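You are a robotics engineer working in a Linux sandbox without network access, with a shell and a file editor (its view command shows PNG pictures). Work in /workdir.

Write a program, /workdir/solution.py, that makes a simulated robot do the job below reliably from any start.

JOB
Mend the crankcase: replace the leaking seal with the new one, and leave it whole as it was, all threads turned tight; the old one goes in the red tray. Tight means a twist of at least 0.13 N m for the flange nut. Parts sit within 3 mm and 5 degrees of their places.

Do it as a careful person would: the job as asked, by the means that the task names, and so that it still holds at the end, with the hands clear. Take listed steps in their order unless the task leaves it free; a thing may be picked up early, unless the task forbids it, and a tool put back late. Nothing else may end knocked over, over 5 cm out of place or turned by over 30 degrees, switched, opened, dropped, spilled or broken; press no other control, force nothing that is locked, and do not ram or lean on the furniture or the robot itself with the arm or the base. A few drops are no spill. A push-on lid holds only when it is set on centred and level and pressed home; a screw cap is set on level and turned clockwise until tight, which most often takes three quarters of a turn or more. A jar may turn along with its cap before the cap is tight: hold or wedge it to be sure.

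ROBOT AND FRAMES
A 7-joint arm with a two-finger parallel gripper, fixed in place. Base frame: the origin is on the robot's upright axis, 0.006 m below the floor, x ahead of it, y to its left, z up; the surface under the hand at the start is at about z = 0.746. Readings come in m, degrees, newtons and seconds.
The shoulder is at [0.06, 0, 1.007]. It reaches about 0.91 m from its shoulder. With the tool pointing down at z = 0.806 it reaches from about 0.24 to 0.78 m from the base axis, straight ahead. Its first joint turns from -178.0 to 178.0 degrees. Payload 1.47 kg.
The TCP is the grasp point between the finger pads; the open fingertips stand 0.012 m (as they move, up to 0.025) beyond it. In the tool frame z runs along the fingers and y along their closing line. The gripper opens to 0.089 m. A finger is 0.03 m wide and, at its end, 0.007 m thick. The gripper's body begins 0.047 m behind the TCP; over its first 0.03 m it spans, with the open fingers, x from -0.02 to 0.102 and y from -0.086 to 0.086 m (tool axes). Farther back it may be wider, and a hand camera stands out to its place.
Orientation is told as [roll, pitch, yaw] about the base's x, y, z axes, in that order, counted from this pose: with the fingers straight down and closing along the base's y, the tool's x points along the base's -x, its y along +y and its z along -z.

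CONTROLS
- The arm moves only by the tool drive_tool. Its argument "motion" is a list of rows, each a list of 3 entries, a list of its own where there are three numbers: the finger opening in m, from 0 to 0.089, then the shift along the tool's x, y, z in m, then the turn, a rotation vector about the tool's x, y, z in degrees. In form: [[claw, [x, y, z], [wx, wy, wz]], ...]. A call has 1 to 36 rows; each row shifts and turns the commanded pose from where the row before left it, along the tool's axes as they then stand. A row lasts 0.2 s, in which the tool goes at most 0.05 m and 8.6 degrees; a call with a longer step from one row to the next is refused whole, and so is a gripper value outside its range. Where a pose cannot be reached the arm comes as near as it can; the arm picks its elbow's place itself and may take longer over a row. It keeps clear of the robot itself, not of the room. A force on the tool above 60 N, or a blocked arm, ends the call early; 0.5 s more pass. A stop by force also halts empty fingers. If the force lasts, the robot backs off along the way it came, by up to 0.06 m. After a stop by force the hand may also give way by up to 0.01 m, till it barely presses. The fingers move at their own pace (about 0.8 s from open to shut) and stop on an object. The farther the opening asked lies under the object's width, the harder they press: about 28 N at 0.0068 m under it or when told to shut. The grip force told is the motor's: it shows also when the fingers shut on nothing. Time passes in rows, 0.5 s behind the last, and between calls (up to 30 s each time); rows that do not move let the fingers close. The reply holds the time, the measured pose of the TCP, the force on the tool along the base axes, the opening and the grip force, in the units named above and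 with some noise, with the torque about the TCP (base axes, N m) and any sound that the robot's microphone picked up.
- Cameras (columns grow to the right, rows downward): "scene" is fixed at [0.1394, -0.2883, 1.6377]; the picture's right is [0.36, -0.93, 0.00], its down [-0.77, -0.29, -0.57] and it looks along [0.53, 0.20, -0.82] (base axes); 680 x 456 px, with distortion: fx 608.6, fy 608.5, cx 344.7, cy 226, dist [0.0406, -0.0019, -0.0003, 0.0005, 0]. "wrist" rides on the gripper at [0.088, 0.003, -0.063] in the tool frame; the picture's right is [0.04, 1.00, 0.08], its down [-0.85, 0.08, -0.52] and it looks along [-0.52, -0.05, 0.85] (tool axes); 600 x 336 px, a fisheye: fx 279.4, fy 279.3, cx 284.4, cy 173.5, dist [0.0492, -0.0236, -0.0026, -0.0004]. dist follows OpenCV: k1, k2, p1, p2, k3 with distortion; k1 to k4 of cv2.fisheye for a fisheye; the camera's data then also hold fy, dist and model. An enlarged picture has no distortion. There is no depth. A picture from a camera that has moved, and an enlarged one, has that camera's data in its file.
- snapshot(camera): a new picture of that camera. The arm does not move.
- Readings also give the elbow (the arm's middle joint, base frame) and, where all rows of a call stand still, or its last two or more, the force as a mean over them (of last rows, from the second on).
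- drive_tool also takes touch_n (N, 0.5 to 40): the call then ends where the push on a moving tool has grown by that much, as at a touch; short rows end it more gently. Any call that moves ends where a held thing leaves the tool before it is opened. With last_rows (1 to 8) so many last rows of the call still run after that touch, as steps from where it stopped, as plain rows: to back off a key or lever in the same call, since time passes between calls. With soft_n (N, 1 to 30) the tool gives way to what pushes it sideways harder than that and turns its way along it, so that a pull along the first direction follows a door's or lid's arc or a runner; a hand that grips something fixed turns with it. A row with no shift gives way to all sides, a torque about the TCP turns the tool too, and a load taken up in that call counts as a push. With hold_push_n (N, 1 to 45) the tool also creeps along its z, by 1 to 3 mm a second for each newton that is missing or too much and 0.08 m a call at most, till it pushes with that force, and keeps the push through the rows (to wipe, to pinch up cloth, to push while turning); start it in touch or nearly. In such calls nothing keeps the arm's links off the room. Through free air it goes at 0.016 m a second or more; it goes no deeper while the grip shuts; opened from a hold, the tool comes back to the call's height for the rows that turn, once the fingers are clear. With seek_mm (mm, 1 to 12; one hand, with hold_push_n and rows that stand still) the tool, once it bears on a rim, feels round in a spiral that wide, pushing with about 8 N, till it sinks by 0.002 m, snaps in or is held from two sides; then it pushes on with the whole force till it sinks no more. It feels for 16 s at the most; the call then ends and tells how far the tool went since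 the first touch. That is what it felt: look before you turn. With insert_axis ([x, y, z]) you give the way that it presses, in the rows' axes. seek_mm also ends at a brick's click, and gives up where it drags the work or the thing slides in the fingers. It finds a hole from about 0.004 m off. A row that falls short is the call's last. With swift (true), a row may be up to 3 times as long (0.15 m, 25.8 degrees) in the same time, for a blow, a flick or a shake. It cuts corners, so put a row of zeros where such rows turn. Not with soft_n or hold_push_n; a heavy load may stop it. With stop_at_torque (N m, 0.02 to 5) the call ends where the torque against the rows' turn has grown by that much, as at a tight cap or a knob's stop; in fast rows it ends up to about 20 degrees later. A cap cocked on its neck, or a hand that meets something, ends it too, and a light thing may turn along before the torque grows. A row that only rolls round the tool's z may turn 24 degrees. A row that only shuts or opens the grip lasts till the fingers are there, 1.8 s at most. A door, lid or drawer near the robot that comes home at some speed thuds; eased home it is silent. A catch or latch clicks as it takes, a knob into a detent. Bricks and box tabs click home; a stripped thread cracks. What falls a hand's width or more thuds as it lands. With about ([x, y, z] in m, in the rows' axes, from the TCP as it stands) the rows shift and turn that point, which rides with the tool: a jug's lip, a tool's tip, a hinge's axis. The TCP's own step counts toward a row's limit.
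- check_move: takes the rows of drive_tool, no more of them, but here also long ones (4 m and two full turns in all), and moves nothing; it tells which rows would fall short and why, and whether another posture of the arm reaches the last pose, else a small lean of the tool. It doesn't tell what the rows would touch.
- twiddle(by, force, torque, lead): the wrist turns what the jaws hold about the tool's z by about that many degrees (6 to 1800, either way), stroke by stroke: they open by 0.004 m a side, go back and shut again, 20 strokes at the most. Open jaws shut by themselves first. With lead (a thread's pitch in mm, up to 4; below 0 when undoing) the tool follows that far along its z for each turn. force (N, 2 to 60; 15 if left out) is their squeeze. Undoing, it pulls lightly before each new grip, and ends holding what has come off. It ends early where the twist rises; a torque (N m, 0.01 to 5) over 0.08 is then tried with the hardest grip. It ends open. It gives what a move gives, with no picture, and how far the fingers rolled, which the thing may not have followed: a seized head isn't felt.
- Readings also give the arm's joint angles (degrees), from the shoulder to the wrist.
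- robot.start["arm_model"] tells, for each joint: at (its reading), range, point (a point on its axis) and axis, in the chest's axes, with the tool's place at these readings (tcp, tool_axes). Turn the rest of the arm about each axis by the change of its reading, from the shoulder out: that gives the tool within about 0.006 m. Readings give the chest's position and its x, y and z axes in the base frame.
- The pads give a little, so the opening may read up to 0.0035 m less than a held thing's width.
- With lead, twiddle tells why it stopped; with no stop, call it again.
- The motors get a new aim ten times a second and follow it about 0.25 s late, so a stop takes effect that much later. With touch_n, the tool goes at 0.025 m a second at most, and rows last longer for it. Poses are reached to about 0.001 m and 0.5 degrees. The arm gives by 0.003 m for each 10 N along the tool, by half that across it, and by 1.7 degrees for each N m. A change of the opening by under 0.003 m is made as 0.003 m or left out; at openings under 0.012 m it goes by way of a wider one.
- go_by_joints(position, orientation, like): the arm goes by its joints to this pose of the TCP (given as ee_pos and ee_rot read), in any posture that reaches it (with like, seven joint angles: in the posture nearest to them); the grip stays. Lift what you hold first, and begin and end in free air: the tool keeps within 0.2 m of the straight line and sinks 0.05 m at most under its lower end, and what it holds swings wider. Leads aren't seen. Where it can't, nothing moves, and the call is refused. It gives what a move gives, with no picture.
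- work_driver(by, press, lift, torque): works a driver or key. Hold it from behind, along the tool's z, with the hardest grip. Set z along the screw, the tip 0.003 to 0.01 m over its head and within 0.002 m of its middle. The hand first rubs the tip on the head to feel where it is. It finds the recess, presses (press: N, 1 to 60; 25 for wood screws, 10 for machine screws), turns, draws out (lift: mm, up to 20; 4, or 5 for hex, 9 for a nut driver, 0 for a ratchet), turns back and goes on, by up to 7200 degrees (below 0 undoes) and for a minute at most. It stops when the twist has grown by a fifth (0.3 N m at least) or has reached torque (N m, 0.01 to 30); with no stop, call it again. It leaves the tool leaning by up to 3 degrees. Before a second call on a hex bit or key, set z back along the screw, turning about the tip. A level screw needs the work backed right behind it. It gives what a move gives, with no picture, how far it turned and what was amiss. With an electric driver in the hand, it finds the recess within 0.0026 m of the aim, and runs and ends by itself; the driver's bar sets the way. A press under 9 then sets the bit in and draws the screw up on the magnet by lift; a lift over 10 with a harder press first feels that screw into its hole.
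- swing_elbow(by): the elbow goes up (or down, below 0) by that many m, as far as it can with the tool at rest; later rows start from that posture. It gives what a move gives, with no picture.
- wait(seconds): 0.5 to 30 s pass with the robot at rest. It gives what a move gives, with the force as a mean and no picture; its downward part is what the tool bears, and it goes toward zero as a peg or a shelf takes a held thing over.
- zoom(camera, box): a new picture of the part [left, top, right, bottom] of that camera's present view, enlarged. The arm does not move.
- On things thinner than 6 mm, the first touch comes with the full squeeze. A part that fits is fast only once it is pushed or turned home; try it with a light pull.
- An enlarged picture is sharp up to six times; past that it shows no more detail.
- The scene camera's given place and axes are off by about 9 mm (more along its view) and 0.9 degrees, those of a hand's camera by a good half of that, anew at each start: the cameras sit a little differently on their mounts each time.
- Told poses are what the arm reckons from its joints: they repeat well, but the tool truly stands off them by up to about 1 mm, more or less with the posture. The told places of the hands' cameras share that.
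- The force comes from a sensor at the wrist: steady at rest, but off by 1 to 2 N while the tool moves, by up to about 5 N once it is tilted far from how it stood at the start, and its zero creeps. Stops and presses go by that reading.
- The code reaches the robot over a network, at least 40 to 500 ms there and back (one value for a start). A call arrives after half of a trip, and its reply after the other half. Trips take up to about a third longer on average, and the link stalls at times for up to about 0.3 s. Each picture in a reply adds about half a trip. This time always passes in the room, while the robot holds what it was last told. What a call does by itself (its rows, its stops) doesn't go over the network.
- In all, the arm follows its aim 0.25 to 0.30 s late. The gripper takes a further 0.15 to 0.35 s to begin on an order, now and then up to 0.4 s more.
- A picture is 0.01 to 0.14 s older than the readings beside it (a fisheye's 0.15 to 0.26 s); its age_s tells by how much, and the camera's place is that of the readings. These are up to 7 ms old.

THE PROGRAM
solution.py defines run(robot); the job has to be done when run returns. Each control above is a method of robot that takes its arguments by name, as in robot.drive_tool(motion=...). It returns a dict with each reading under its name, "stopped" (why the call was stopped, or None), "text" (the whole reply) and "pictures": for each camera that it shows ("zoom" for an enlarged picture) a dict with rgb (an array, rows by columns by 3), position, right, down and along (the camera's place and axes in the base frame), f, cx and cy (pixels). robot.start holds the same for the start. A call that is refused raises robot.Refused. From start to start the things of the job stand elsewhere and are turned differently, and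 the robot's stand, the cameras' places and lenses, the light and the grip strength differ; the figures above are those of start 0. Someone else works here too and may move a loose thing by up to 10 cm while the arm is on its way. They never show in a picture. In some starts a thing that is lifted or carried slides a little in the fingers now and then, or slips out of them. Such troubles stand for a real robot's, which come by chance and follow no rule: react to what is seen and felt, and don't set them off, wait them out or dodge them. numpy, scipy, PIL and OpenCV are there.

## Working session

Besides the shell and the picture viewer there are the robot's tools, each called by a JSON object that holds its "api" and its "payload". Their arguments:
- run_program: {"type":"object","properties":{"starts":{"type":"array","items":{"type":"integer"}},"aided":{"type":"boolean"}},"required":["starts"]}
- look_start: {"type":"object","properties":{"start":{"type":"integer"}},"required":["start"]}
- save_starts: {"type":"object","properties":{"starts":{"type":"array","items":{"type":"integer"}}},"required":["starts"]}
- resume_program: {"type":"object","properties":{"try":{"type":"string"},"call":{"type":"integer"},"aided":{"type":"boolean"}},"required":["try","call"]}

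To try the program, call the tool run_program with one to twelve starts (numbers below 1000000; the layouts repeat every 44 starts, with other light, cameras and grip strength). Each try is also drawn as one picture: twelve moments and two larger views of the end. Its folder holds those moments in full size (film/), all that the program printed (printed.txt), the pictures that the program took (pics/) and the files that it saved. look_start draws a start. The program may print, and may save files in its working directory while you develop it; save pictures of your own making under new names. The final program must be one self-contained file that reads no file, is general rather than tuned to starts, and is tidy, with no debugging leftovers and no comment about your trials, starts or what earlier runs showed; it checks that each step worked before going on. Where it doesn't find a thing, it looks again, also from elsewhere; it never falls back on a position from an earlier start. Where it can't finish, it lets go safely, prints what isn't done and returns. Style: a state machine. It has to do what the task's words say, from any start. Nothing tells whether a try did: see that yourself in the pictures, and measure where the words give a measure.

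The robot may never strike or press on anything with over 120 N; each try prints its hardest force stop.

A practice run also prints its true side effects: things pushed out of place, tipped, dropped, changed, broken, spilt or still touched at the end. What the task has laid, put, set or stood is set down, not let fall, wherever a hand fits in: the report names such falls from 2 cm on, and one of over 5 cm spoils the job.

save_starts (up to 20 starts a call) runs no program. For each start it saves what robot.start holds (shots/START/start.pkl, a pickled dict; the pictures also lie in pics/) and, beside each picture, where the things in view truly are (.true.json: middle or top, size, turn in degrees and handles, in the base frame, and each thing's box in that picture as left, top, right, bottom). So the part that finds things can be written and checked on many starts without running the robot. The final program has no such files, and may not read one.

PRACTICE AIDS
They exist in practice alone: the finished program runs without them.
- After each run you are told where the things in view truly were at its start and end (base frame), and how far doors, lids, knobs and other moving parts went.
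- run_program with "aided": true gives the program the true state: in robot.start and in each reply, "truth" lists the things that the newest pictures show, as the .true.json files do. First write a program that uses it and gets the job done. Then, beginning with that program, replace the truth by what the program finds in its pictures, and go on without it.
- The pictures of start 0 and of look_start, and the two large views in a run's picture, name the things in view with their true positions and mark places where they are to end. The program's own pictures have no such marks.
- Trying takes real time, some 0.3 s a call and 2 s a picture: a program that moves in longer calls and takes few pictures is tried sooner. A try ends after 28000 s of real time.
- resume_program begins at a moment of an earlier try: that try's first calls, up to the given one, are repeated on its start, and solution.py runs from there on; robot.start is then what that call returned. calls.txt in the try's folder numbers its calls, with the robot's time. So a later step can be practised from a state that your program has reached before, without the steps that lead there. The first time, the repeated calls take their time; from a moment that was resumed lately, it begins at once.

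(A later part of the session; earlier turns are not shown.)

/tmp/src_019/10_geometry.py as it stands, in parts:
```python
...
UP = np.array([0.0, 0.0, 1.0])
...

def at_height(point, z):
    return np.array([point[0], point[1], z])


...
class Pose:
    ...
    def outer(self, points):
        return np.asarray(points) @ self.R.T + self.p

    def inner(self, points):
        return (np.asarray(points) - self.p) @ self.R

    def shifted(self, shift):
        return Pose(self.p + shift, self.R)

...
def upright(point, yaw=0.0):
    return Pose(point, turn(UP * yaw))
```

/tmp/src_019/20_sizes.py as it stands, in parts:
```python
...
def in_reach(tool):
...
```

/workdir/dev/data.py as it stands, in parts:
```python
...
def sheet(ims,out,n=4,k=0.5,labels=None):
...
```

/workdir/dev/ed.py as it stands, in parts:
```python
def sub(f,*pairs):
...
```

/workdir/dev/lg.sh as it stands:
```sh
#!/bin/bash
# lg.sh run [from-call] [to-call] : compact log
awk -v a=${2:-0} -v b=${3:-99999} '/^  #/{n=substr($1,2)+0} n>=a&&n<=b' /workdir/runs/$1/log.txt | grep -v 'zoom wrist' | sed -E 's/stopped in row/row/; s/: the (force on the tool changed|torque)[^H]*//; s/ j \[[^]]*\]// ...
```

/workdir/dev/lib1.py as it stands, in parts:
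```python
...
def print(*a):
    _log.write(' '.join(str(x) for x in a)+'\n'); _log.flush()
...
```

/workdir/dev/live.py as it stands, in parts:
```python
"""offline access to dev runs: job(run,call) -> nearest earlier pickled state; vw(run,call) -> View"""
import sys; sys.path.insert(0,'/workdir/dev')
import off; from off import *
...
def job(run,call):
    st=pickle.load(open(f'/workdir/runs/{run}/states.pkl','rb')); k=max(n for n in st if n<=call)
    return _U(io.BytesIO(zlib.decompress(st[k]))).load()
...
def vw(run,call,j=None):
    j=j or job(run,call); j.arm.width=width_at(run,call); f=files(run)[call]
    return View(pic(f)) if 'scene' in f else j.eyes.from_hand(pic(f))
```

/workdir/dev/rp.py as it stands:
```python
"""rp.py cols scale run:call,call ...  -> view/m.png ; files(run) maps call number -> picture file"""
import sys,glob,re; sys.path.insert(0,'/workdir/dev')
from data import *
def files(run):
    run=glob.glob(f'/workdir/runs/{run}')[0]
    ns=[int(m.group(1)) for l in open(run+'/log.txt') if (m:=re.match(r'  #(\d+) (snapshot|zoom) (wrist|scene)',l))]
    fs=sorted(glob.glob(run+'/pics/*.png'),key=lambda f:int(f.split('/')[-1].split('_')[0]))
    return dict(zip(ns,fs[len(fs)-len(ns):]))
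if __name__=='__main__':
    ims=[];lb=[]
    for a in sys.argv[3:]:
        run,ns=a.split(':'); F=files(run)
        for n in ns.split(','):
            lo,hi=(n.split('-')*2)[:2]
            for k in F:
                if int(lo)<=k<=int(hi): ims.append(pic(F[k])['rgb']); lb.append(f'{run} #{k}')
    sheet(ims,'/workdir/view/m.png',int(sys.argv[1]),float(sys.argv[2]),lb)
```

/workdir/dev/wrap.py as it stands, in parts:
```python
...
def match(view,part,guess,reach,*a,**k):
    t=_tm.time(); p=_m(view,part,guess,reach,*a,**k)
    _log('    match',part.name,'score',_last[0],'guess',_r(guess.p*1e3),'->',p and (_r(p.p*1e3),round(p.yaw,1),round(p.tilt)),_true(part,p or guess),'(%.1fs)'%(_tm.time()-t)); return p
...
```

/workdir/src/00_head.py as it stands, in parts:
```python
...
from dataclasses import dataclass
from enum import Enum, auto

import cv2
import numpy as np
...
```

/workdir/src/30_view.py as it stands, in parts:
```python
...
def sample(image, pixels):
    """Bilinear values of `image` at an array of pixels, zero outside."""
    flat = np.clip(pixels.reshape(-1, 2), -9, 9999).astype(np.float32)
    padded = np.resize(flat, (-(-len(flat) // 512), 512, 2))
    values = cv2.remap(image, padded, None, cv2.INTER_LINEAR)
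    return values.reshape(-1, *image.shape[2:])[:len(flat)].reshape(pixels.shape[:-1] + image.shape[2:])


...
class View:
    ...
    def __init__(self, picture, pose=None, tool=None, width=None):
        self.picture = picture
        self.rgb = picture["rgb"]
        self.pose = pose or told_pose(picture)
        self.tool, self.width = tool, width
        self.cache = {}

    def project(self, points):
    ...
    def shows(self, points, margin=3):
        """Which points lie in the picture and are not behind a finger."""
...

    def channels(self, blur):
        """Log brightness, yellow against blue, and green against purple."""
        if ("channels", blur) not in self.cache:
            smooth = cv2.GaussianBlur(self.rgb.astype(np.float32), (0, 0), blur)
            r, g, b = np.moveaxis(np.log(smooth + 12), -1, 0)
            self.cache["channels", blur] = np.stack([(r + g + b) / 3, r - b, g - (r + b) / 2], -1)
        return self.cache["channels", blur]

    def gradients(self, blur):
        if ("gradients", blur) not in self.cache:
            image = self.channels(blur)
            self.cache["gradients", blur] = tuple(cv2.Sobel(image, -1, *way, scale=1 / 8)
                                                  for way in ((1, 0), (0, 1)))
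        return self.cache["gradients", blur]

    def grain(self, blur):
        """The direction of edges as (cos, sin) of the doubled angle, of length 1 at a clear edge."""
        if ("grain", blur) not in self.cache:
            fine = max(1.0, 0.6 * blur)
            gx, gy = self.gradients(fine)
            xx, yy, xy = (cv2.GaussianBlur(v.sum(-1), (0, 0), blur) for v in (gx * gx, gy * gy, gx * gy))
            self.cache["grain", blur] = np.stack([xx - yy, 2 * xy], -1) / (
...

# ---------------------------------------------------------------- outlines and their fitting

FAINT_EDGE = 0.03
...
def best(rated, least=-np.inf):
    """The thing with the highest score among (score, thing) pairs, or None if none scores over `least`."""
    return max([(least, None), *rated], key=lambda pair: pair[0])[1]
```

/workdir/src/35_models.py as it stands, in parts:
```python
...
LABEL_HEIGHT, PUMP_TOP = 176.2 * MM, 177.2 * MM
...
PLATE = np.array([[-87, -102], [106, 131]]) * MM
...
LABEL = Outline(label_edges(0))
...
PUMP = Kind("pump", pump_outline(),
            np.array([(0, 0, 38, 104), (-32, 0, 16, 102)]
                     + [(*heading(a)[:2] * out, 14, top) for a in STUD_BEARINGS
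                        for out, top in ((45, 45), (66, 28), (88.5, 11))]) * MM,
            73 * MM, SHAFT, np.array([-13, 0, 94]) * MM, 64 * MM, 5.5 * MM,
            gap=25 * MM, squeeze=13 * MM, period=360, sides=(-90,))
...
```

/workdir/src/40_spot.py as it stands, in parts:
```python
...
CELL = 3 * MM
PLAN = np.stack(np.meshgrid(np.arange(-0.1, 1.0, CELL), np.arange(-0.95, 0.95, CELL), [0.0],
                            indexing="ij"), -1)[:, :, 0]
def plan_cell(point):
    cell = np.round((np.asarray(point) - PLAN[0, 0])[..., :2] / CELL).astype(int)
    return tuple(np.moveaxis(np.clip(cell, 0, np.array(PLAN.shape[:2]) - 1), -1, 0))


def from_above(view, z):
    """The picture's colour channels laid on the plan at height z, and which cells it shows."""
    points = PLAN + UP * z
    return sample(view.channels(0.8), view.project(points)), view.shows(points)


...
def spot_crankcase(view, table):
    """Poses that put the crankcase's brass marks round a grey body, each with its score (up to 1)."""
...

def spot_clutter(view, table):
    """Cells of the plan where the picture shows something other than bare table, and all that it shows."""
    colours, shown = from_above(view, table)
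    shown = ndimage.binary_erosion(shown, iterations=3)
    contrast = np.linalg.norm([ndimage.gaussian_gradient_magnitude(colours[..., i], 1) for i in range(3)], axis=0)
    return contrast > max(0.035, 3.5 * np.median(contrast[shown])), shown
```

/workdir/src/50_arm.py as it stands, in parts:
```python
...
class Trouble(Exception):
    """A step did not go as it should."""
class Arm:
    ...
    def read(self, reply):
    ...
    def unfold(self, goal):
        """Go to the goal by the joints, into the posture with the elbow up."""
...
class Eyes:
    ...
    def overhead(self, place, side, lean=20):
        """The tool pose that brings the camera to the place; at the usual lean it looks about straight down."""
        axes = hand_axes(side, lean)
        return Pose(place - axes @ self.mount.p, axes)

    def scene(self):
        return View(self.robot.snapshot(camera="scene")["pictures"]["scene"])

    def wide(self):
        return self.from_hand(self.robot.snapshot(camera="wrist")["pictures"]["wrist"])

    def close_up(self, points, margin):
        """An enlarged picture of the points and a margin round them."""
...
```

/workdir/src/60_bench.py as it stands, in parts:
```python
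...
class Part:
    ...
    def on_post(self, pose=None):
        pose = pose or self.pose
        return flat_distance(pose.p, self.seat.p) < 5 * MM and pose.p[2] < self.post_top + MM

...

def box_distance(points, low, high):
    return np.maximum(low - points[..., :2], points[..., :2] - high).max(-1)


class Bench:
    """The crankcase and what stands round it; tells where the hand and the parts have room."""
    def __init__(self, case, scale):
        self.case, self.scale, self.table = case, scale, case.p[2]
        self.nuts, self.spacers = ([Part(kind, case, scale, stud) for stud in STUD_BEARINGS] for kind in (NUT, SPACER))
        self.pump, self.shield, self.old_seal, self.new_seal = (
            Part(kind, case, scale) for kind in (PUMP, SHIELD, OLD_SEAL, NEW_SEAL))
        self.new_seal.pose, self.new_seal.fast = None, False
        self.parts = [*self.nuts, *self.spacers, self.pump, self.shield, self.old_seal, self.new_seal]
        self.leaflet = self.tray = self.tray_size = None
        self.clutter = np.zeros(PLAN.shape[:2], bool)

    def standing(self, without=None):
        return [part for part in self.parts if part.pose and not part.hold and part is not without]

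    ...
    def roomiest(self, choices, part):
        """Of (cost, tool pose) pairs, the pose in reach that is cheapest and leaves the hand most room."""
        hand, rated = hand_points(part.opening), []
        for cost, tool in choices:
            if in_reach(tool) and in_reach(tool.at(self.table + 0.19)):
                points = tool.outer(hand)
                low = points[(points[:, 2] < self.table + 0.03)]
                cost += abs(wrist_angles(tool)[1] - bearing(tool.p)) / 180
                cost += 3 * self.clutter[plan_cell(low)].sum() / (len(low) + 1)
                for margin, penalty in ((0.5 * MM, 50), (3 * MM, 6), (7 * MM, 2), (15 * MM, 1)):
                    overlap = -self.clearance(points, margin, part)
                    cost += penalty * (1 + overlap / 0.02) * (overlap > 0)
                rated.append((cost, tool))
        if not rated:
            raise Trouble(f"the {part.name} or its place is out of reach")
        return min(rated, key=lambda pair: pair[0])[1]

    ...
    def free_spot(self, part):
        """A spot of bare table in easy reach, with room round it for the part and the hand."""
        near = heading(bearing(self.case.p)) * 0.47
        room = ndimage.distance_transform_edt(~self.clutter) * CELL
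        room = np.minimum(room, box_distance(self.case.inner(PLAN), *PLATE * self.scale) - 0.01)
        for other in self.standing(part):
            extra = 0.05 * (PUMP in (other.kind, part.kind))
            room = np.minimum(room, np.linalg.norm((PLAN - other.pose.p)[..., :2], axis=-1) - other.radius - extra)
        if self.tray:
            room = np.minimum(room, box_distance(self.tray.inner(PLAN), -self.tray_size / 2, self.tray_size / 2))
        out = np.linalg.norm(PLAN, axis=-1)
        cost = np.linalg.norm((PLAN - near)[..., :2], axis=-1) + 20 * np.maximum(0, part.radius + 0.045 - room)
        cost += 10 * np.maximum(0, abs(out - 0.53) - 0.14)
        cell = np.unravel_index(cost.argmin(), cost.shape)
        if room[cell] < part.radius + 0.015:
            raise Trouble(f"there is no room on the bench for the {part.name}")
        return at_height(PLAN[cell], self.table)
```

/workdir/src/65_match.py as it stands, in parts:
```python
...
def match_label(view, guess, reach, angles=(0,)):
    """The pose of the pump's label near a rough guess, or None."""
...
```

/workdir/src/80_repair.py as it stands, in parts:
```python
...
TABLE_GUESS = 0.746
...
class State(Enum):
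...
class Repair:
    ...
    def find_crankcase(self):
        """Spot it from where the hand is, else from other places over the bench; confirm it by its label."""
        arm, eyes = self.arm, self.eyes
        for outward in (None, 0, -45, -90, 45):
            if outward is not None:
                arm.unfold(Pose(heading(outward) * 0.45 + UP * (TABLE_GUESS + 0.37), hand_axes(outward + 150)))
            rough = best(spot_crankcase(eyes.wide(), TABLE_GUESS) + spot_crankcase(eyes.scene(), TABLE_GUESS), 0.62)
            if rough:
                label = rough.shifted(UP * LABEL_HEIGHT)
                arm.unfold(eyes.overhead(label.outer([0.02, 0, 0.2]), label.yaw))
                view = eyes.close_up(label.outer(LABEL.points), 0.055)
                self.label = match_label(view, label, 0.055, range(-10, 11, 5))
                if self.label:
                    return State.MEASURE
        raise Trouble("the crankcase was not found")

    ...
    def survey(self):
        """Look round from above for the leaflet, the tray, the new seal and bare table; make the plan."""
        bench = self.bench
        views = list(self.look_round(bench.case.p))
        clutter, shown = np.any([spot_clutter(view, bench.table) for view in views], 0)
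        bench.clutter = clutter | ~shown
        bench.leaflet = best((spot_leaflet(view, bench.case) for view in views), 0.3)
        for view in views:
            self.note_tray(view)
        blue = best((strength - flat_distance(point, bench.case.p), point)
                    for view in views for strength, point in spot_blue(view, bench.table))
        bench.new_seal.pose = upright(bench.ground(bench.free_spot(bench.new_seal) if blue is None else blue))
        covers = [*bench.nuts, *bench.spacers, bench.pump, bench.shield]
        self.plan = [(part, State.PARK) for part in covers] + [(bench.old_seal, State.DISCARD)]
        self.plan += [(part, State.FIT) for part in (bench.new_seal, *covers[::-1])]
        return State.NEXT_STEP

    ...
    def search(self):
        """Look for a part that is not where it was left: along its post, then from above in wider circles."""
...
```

View /workdir/view/m.png

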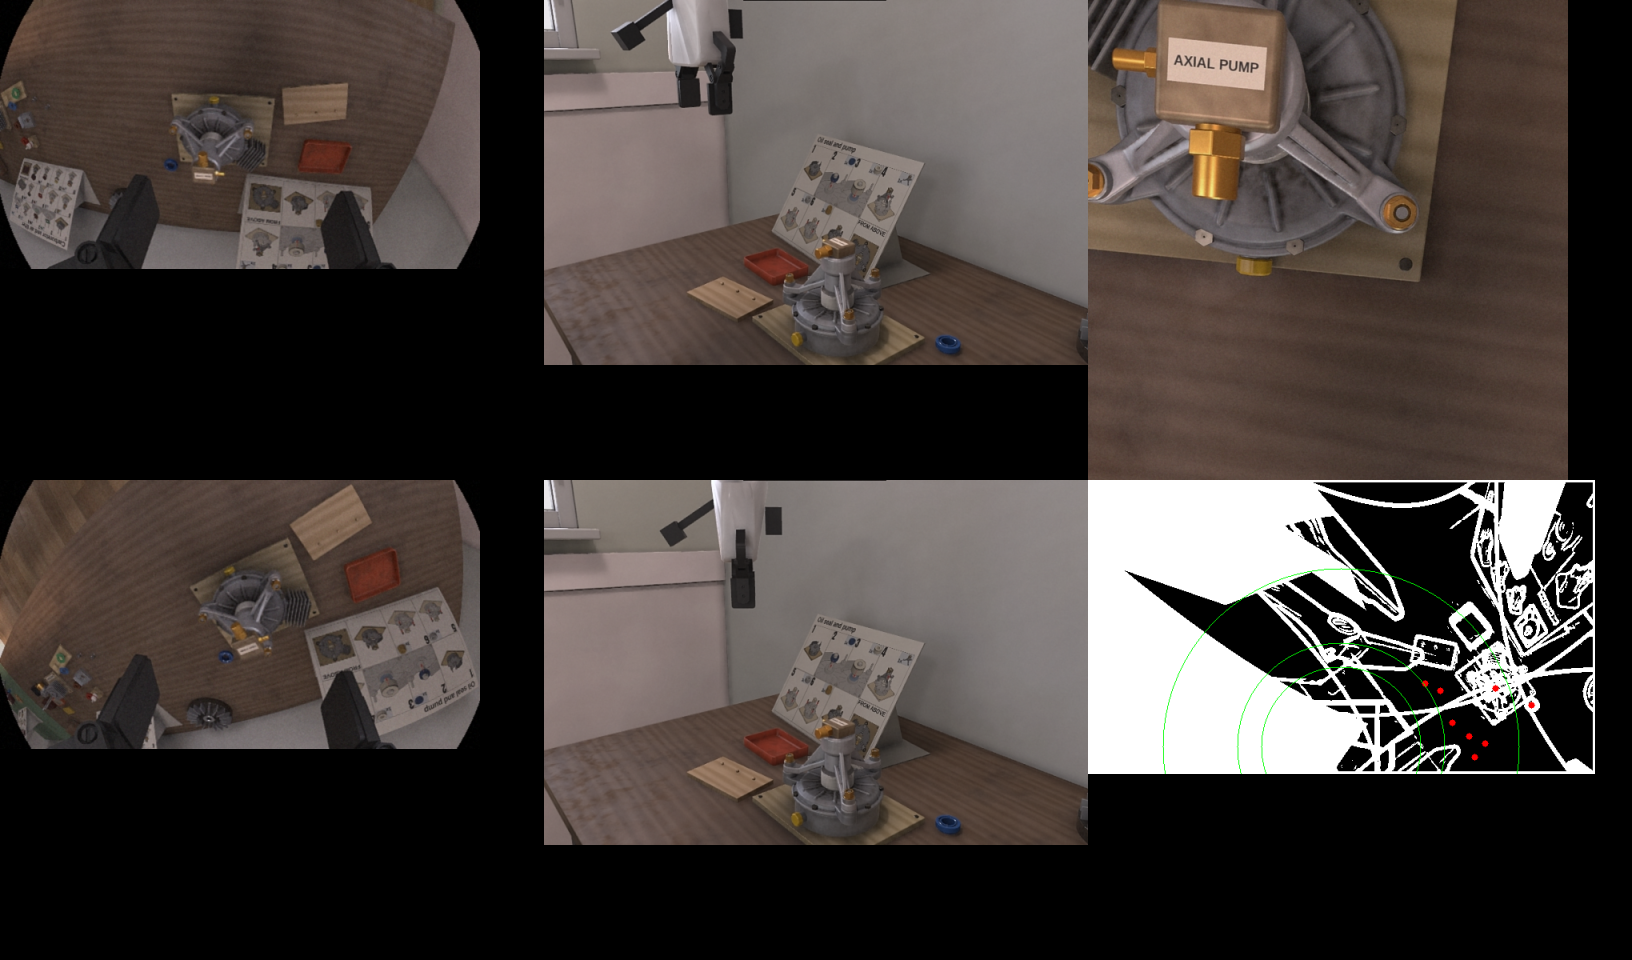

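```bash
cd /workdir && cat > /tmp/e.py <<'EOF'
import sys; sys.path.insert(0,'/workdir/dev')
from ed import sub
sub('00_head.py','from enum import Enum, auto\n','from enum import Enum, auto\nfrom functools import lru_cache\n')
sub('30_view.py','''        self.cache = {}
''','',
('    def channels(self','# ---------------------------------------------------------------- outlines'),'''    def channels(self, blur):
        """Log brightness, yellow against blue, and green against purple."""
        smooth = cv2.GaussianBlur(self.rgb.astype(np.float32), (0, 0), blur)
        r, g, b = np.moveaxis(np.log(smooth + 12), -1, 0)
        return np.stack([(r + g + b) / 3, r - b, g - (r + b) / 2], -1)

    @lru_cache(2)
    def gradients(self, blur):
        image = self.channels(blur)
        return tuple(cv2.Sobel(image, -1, *order, scale=1 / 8) for order in ((1, 0), (0, 1)))

    @lru_cache(2)
    def grain(self, blur):
        """The direction of edges as (cos, sin) of the doubled angle, of length 1 at a clear edge."""
        fine = max(1.0, 0.6 * blur)
        gx, gy = self.gradients(fine)
        xx, yy, xy = (cv2.GaussianBlur(v.sum(-1), (0, 0), blur) for v in (gx * gx, gy * gy, gx * gy))
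        return np.stack([xx - yy, 2 * xy], -1) / (xx + yy + FAINT_EDGE ** 2 / (fine ** 2 + blur ** 2))[..., None]


'''),
sub('40_spot.py','np.arange(-0.1, 1.0, CELL)','np.arange(-0.45, 1.0, CELL)',
('def spot_clutter',None),'''def spot_bare_table(views, case):
    """The cells of the plan that some picture shows as plain, in one sheet with the crankcase's surroundings."""
    plain = np.zeros(PLAN.shape[:2], bool)
    for view in views:
        colours, shown = from_above(view, case.p[2])
        shown = ndimage.binary_erosion(shown, iterations=3)
        contrast = np.linalg.norm([ndimage.gaussian_gradient_magnitude(colours[..., i], 1) for i in range(3)], axis=0)
        smooth = shown & (ndimage.maximum_filter(contrast, 5) < max(0.035, 3.5 * np.median(contrast[shown])))
        sheets, _ = ndimage.label(smooth)
        beside = smooth & (abs(box_distance(case.inner(PLAN), *PLATE) - 0.03) < 0.015)
        plain |= (np.bincount(sheets[beside], minlength=sheets.max() + 1) > 200)[sheets]
    return plain


''')
sub('60_bench.py','''def box_distance(points, low, high):
    return np.maximum(low - points[..., :2], points[..., :2] - high).max(-1)


''','',
'self.clutter = np.zeros(PLAN.shape[:2], bool)','self.bare = np.ones(PLAN.shape[:2], bool)',
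'3 * self.clutter[plan_cell(low)].sum()','3 * (~self.bare[plan_cell(low)]).sum()',
'distance_transform_edt(~self.clutter) * CELL','distance_transform_edt(self.bare) * CELL + 0.01',
'''        for other in self.standing(part):
            extra = 0.05 * (PUMP in (other.kind, part.kind))
            room = np.minimum(room, np.linalg.norm((PLAN - other.pose.p)[..., :2], axis=-1) - other.radius - extra)
''','''        for other in self.standing(part):
            place = self.free_spot(other) if other is self.pump and other.on_post() else other.pose.p
            extra = 0.02 * (PUMP in (other.kind, part.kind))
            room = np.minimum(room, np.linalg.norm((PLAN - place)[..., :2], axis=-1) - other.radius - extra)
''')
sub('10_geometry.py','def at_height(','''def box_distance(points, low, high):
    return np.maximum(low - points[..., :2], points[..., :2] - high).max(-1)


def at_height(''')
sub('80_repair.py',
('        clutter, shown = np.any','        bench.leaflet'),'        bench.bare = spot_bare_table(views, bench.case)\n',
('            rough = best(','        raise Trouble("the crankcase was not'),'''            for rough in filter(None, [best(spot_crankcase(view, TABLE_GUESS), 0.62)
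                                       for view in (eyes.wide(), eyes.scene())]):
                label = rough.shifted(UP * LABEL_HEIGHT)
                tool = eyes.overhead(label.outer([0.02, 0, 0.2]), label.yaw)
                if in_reach(tool):
                    arm.unfold(tool)
                    view = eyes.close_up(label.outer(LABEL.points), 0.07)
                    self.label = match_label(view, label, 0.07, range(-10, 11, 5))
                    if self.label:
                        return State.MEASURE
''')
EOF
python3 /tmp/e.py; cat > dev/t_bare.py <<'EOF'
import sys,time,resource; sys.path.insert(0,'/workdir/dev')
from live import *
ims=[]
for run in sys.argv[1:]:
    F=files(run); c0=int(re.search(r'STATE SURVEY.*call (\d+)',open(f'/workdir/runs/{run}/log.txt').read()).group(1))
    cs=[k for k in F if k>c0][:3]; j=job(run,cs[-1]); O=j.bench; B=Bench(O.case,O.scale); B.tray,B.tray_size,B.leaflet,B.new_seal.pose=O.tray,O.tray_size,O.leaflet,O.new_seal.pose
    vs=[vw(run,c,j) for c in cs]; B.bare=spot_bare_table(vs,B.case)
    X=PLAN+UP*B.table; W=[v.shows(X)[...,None] for v in vs]
    im=(sum(sample(v.rgb,v.project(X))*1.5*w for v,w in zip(vs,W))/np.maximum(1,sum(W))).clip(0,255).astype(np.uint8)
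    im[~B.bare]//=2; im[B.bare^ndimage.binary_erosion(B.bare)]=(255,255,0)
    t=time.time()
    for P in B.parts[:8]+[B.new_seal]:
        P.pose=upright(B.free_spot(P)); cv2.circle(im,tuple(int(a) for a in plan_cell(P.pose.p)[::-1]),int(P.radius/CELL),(255,0,0),2)
    for r in (0.39,0.67): cv2.circle(im,tuple(int(a) for a in plan_cell(np.zeros(3))[::-1]),int(r/CELL),(0,255,0),1)
    ims.append(im[::-1,::-1].copy())
print(time.time()-t,resource.getrusage(0).ru_maxrss//1024)
sheet(ims,'/workdir/view/m.png',3 if len(ims)<=9 else 4,0.8 if len(ims)<=9 else 0.65,sys.argv[1:])
EOF
python3 dev/t_bare.py 019_start1 019_start8 019_start20 022_start46 022_start49 022_start54
```

```text
2.6260135173797607 199
```

View /workdir/view/m.png

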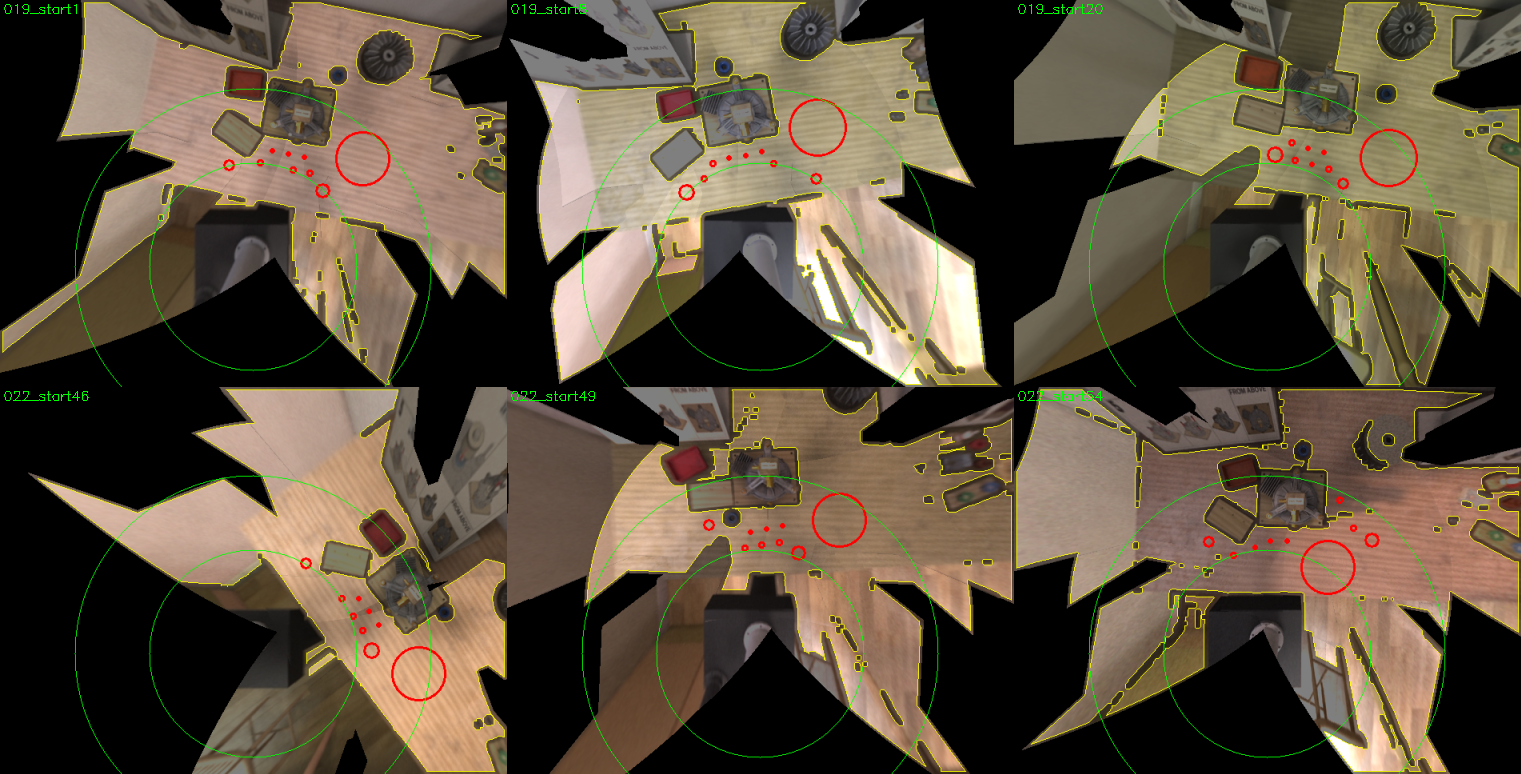

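```bash
cd /workdir && cat > dev/sum.py <<'EOF'
"""sum.py 022 : one block per start: troubles, low scores, slides, tighten torques, calibration errors"""
import sys,glob,re
for run in sorted(glob.glob(f'/workdir/runs/{sys.argv[1]}*')):
    L=open(run+'/log.txt').read().split('\n'); n=0; out=[]; low={}; tq=[]; st=''; tab=''; states=0
    for l in L:
        if m:=re.match(r'  #(\d+)',l): n=int(m.group(1))
        if l.startswith('STATE'):
            st=l.split(' call')[0][6:]; states+=1
            if st.startswith('SCREW'): tq.append(0)
            if st.startswith('SEARCH'): out.append(f'#{n} {st}')
        if st.startswith('SCREW') and (m:=re.search(r' T (\S+) ',l)): tq[-1]=max(tq[-1],float(m.group(1)))
        if l.startswith('TROUBLE'): out.append(f'#{n} [{st}] {l[8:110]}')
        if 'Traceback' in l: out.append('TRACEBACK')
        if (m:=re.search(r'HEARD (.*)',l)) and m.group(1).strip() not in('pop','snap'): out.append(f'#{n} heard {m.group(1)}')
        if m:=re.match(r'    (match|held) (.*) score \[(.*?)\]',l):
            s=float(m.group(3)); k=m.group(1)[0]+':'+m.group(2).split()[-1]
            if s<low.get(k,(0.68,))[0]: low[k]=(s,n)
            if m.group(1)=='held' and (d:=re.search(r'd \((\[.*?\]), (\[.*?\])',l)) and max(map(abs,eval(d.group(1))))>(2 if st=='PARK nut PARK' else 0.8): out.append(f'#{n} slid {st} {d.group(1)} {d.group(2)}')
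        if l.startswith('  mount'): mount=l
    sn=''.join(w[0] for w in re.findall(r'HEARD (pop|snap)','\n'.join(L)))
    print(run.split('/')[-1],f'calls {n} states {states} end [{st}] T {tq} {sn} low',' '.join(f'{k}={s}@{c}' for k,(s,c) in low.items()))
    for o in out[:int(sys.argv[2]) if len(sys.argv)>2 else 8]: print('     ',o)
EOF
python3 dev/sum.py 022_start49; python3 dev/sum.py 022_start54;  python3 dev/sum.py 022_start46
```

```text
022_start49 calls 568 states 128 end [WITHDRAW nut FIT] T [0.17, 0.17, 0.19] ps low m:spacer=0.65@166 m:shield=0.65@194 h:spacer=0.63@319
      #236 slid FIT new seal FIT [-0.46, -0.32, -1.6] [1.0, 6.7, 0.1]
022_start54 calls 493 states 134 end [WITHDRAW nut FIT] T [0.22, 0.21, 0.23] ps low m:spacer=0.64@137 m:shield=0.04@239 h:pump=0.56@275 h:spacer=0.6@323
      #239 SEARCH splash shield FIT
      #275 slid FIT pump FIT [0.12, 0.16, 4.34] [0.1, -0.1, 0.4]
      #277 slid PARK pump FIT [-0.65, 0.49, 2.8] [-1.0, -0.5, -0.6]
022_start46 calls 211 states 54 end [RECOVER pump PARK] T []  low m:spacer=0.61@181
      #115 slid PARK nut PARK [-0.0, 0.01, -2.03] [0.1, 0.3, 1.4]
      #211 [PARK pump PARK] there is no room on the bench for the pump
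      #211 [PARK pump PARK] there is no room on the bench for the pump
      #211 [PARK pump PARK] there is no room on the bench for the pump
      #211 [PARK pump PARK] there is no room on the bench for the pump
```

```bash
cd /workdir && dev/lg.sh 022_start54 237 246 | grep -v '^ #'; dev/lg.sh 022_start54 270 296 | grep -v STATE; echo; dev/lg.sh 022_start49 229 237;  python3 dev/rp.py 4 0.7 022_start54:241,272,275,277 022_start49:233,236,319,166
```

```text
 match new seal score [0.9] guess [570.8,-105.9,811.9] -> ([571.4,-106.3,811.9],-2.0,0) true [571.0,-106.0] foot 0.811 tilt 0 yaw -167.0
STATE NEXT_STEP new seal FIT call 237 t 794.7
STATE LOCATE splash shield FIT call 237 t 794.7
 match splash shield score [0.04] guess [595.4,-296.6,739.8] -> None true [512.0,-298.0] foot 0.739 tilt 0 yaw -102.0
STATE SEARCH splash shield FIT call 239 t 799.5
 anywhere splash shield [(0.98,[513.0,-299.0,740.0]),(0.97,[512.0,-299.0,740.0]),(0.6,[516.0,-301.0,740.0])] true [512.0,-298.0] foot 0.739 tilt 0 yaw -102.0
STATE LOCATE splash shield FIT call 241 t 802.6
 match splash shield score [0.97] guess [512.6,-299.0,739.8] -> ([512.4,-298.9,739.8],0.0,0) true [512.0,-298.0] foot 0.739 tilt 0 yaw -102.0
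STATE GRIP splash shield FIT call 243 t 807.3
 #270 t856 7 {'touch': 7} [415.7,-509.4,845.7] [0.0,0.1,90.2] F [0.6,-0.1,0.2] T 0.02 w 87.6 0.1
 #271 t858 1 [415.4,-509.6,846.0] [0.0,0.2,90.2] F [1.0,-0.5,0.1] T -0.02 w 61.9 27.9
 match pump score [0.9] guess [427.5,-509.3,739.8] -> ([427.6,-509.5,739.8],0.2,0) true [449.0,-509.0] foot 0.739 tilt 0 yaw -90.0
 #273 t859 3 [415.6,-509.9,857.5] [0.2,0.1,90.2] F [0.4,0.0,-7.4] T 0.01 w 61.9 27.5
 #274 t866 28 [558.9,-105.7,982.7] [0.1,0.1,87.9] F [0.5,-0.1,-7.1] T 0.03 w 61.9 27.8
 held pump score [0.56] d ([0.12,0.16,4.34],[0.1,-0.1,0.4]) [571.5,-106.0,872.5] true [592.0,-106.0] foot 0.867 tilt 1 yaw -92.0
 #276 t873 28 [415.5,-508.8,859.5] [0.0,0.2,90.3] F [0.4,-0.2,-7.2] T 0.02 w 61.9 27.7
 held pump score [0.93] d ([-0.65,0.49,2.8],[-1.0,-0.5,-0.6]) [426.1,-507.7,747.3] true [449.0,-508.0] foot 0.744 tilt 1 yaw -89.0
 #278 t875 5 [414.7,-508.2,862.5] [-0.7,0.7,89.8] F [0.3,-0.3,-7.4] T 0.03 w 61.9 28.0
 held pump score [0.92] d ([0.01,0.02,0.01],[-0.0,0.0,0.0]) [426.7,-508.5,750.0] true [449.0,-508.0] foot 0.749 tilt 0 yaw -90.0
 #280 t878 12 {'touch': 9} [415.4,-509.1,852.8] [-0.8,0.7,89.9] F [0.5,-0.8,-4.8] T 0.04 w 61.9 27.7 STOP row 10
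 #281 t879 1 [415.0,-508.8,853.0] [-1.1,0.4,89.9] F [0.3,-0.2,0.0] T 0.03 w 87.6 0.1
 #282 t881 4 [415.2,-509.0,879.5] [-1.1,0.4,89.9] F [0.5,-0.1,0.2] T 0.02 w 87.6 0.0
 #283 t882 3 [414.9,-509.7,878.7] [-0.3,-0.1,89.9] F [0.4,-0.1,0.0] T 0.02 w 87.6 0.0
 match pump score [0.93] guess [427.9,-509.4,739.8] -> ([428.2,-508.7,739.8],-0.1,0) true [450.0,-509.0] foot 0.739 tilt 0 yaw -90.0
 #285 t885 3 [415.4,-508.9,878.6] [-0.3,-0.1,89.9] F [0.2,-0.2,0.1] T 0.03 w 87.6 0.0
 #286 t887 7 {'touch': 7} [415.1,-508.6,846.0] [0.0,0.3,89.9] F [0.1,-0.1,-0.1] T 0.04 w 87.6 0.0
 #287 t889 1 [415.2,-508.3,846.1] [0.0,0.4,89.9] F [-0.3,-0.2,0.6] T 0.06 w 61.9 27.5
 match pump score [0.91] guess [428.2,-508.7,739.8] -> ([427.8,-508.9,739.8],-0.2,0) true [449.0,-509.0] foot 0.739 tilt 0 yaw -90.0
 #289 t891 3 [415.6,-508.2,857.3] [0.2,0.2,89.9] F [0.7,-0.1,-7.5] T 0.02 w 61.9 27.7
 #290 t897 28 [558.8,-106.5,981.5] [0.1,0.3,87.7] F [0.3,-0.1,-7.4] T 0.03 w 61.9 27.3
 held pump score [0.91] d ([-0.13,0.12,0.11],[-0.2,-0.2,-0.0]) [570.6,-106.8,875.1] true [593.0,-108.0] foot 0.874 tilt 0 yaw -92.0
 #292 t899 3 [558.5,-105.0,981.5] [0.1,0.3,87.7] F [0.3,-0.1,-7.3] T 0.03 w 61.9 27.7
 #293 t900 3 [558.6,-105.2,981.6] [0.1,0.3,87.7] F [0.4,-0.2,-7.3] T 0.02 w 61.9 27.9
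 #294 t907 30 {'touch': 11} [559.0,-105.6,917.3] [0.1,0.4,87.7] F [0.4,-0.2,-4.3] T 0.06 w 61.9 27.8 STOP row 30
 #295 t908 1 [559.0,-105.6,917.4] [0.0,0.3,87.7] F [0.5,-0.1,-0.1] T 0.02 w 87.6 0.0
 #296 t910 3 [559.1,-105.8,937.1] [0.0,0.3,87.7] F [0.4,-0.2,0.1] T 0.03 w 87.6 0.0

 held new seal score [0.83] d ([-0.05,-0.12,-0.5],[0.9,0.7,0.0]) [649.4,-29.6,876.9] true [649.0,-29.0] foot 0.876 tilt 0 yaw -86.0
 #230 t850 3 [649.6,-29.4,906.3] [-0.5,-0.4,-176.7] F [-0.1,-0.3,-1.0] T -0.03 w 36.7 3.6
 #231 t852 3 [649.6,-29.4,906.3] [-0.5,-0.4,-176.7] F [0.0,-0.2,-0.8] T -0.03 w 36.7 3.2
 #232 t853 3 [649.0,-30.2,906.2] [-0.5,-0.4,-177.2] F [-0.1,-0.2,-0.6] T -0.04 w 36.7 3.8
 #233 t856 29 {'touch': 8} [649.5,-30.2,890.4] [-0.4,-0.4,-177.2] F [1.4,-0.8,-1.3] T -0.04 w 38.7 9.6 STOP row 9
 #234 t858 23 {'touch': 8} [649.6,-30.2,887.9] [-0.3,-0.2,-177.2] F [2.3,-0.8,-2.5] T -0.02 w 38.7 10.3 STOP row 5
 #235 t859 3 [649.2,-30.5,892.5] [-0.3,-0.1,-177.3] F [2.5,-1.2,-3.0] T -0.03 w 38.7 10.6
 held new seal score [0.87] d ([-0.46,-0.32,-1.6],[1.0,6.7,0.1]) [650.1,-30.4,864.8] true [649.0,-30.0] foot 0.862 tilt 5 yaw -87.0
 #237 t862 4 [652.4,-29.5,893.7] [0.5,-7.3,-176.7] F [0.6,-1.0,-1.1] T -0.04 w 38.7 10.6
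```

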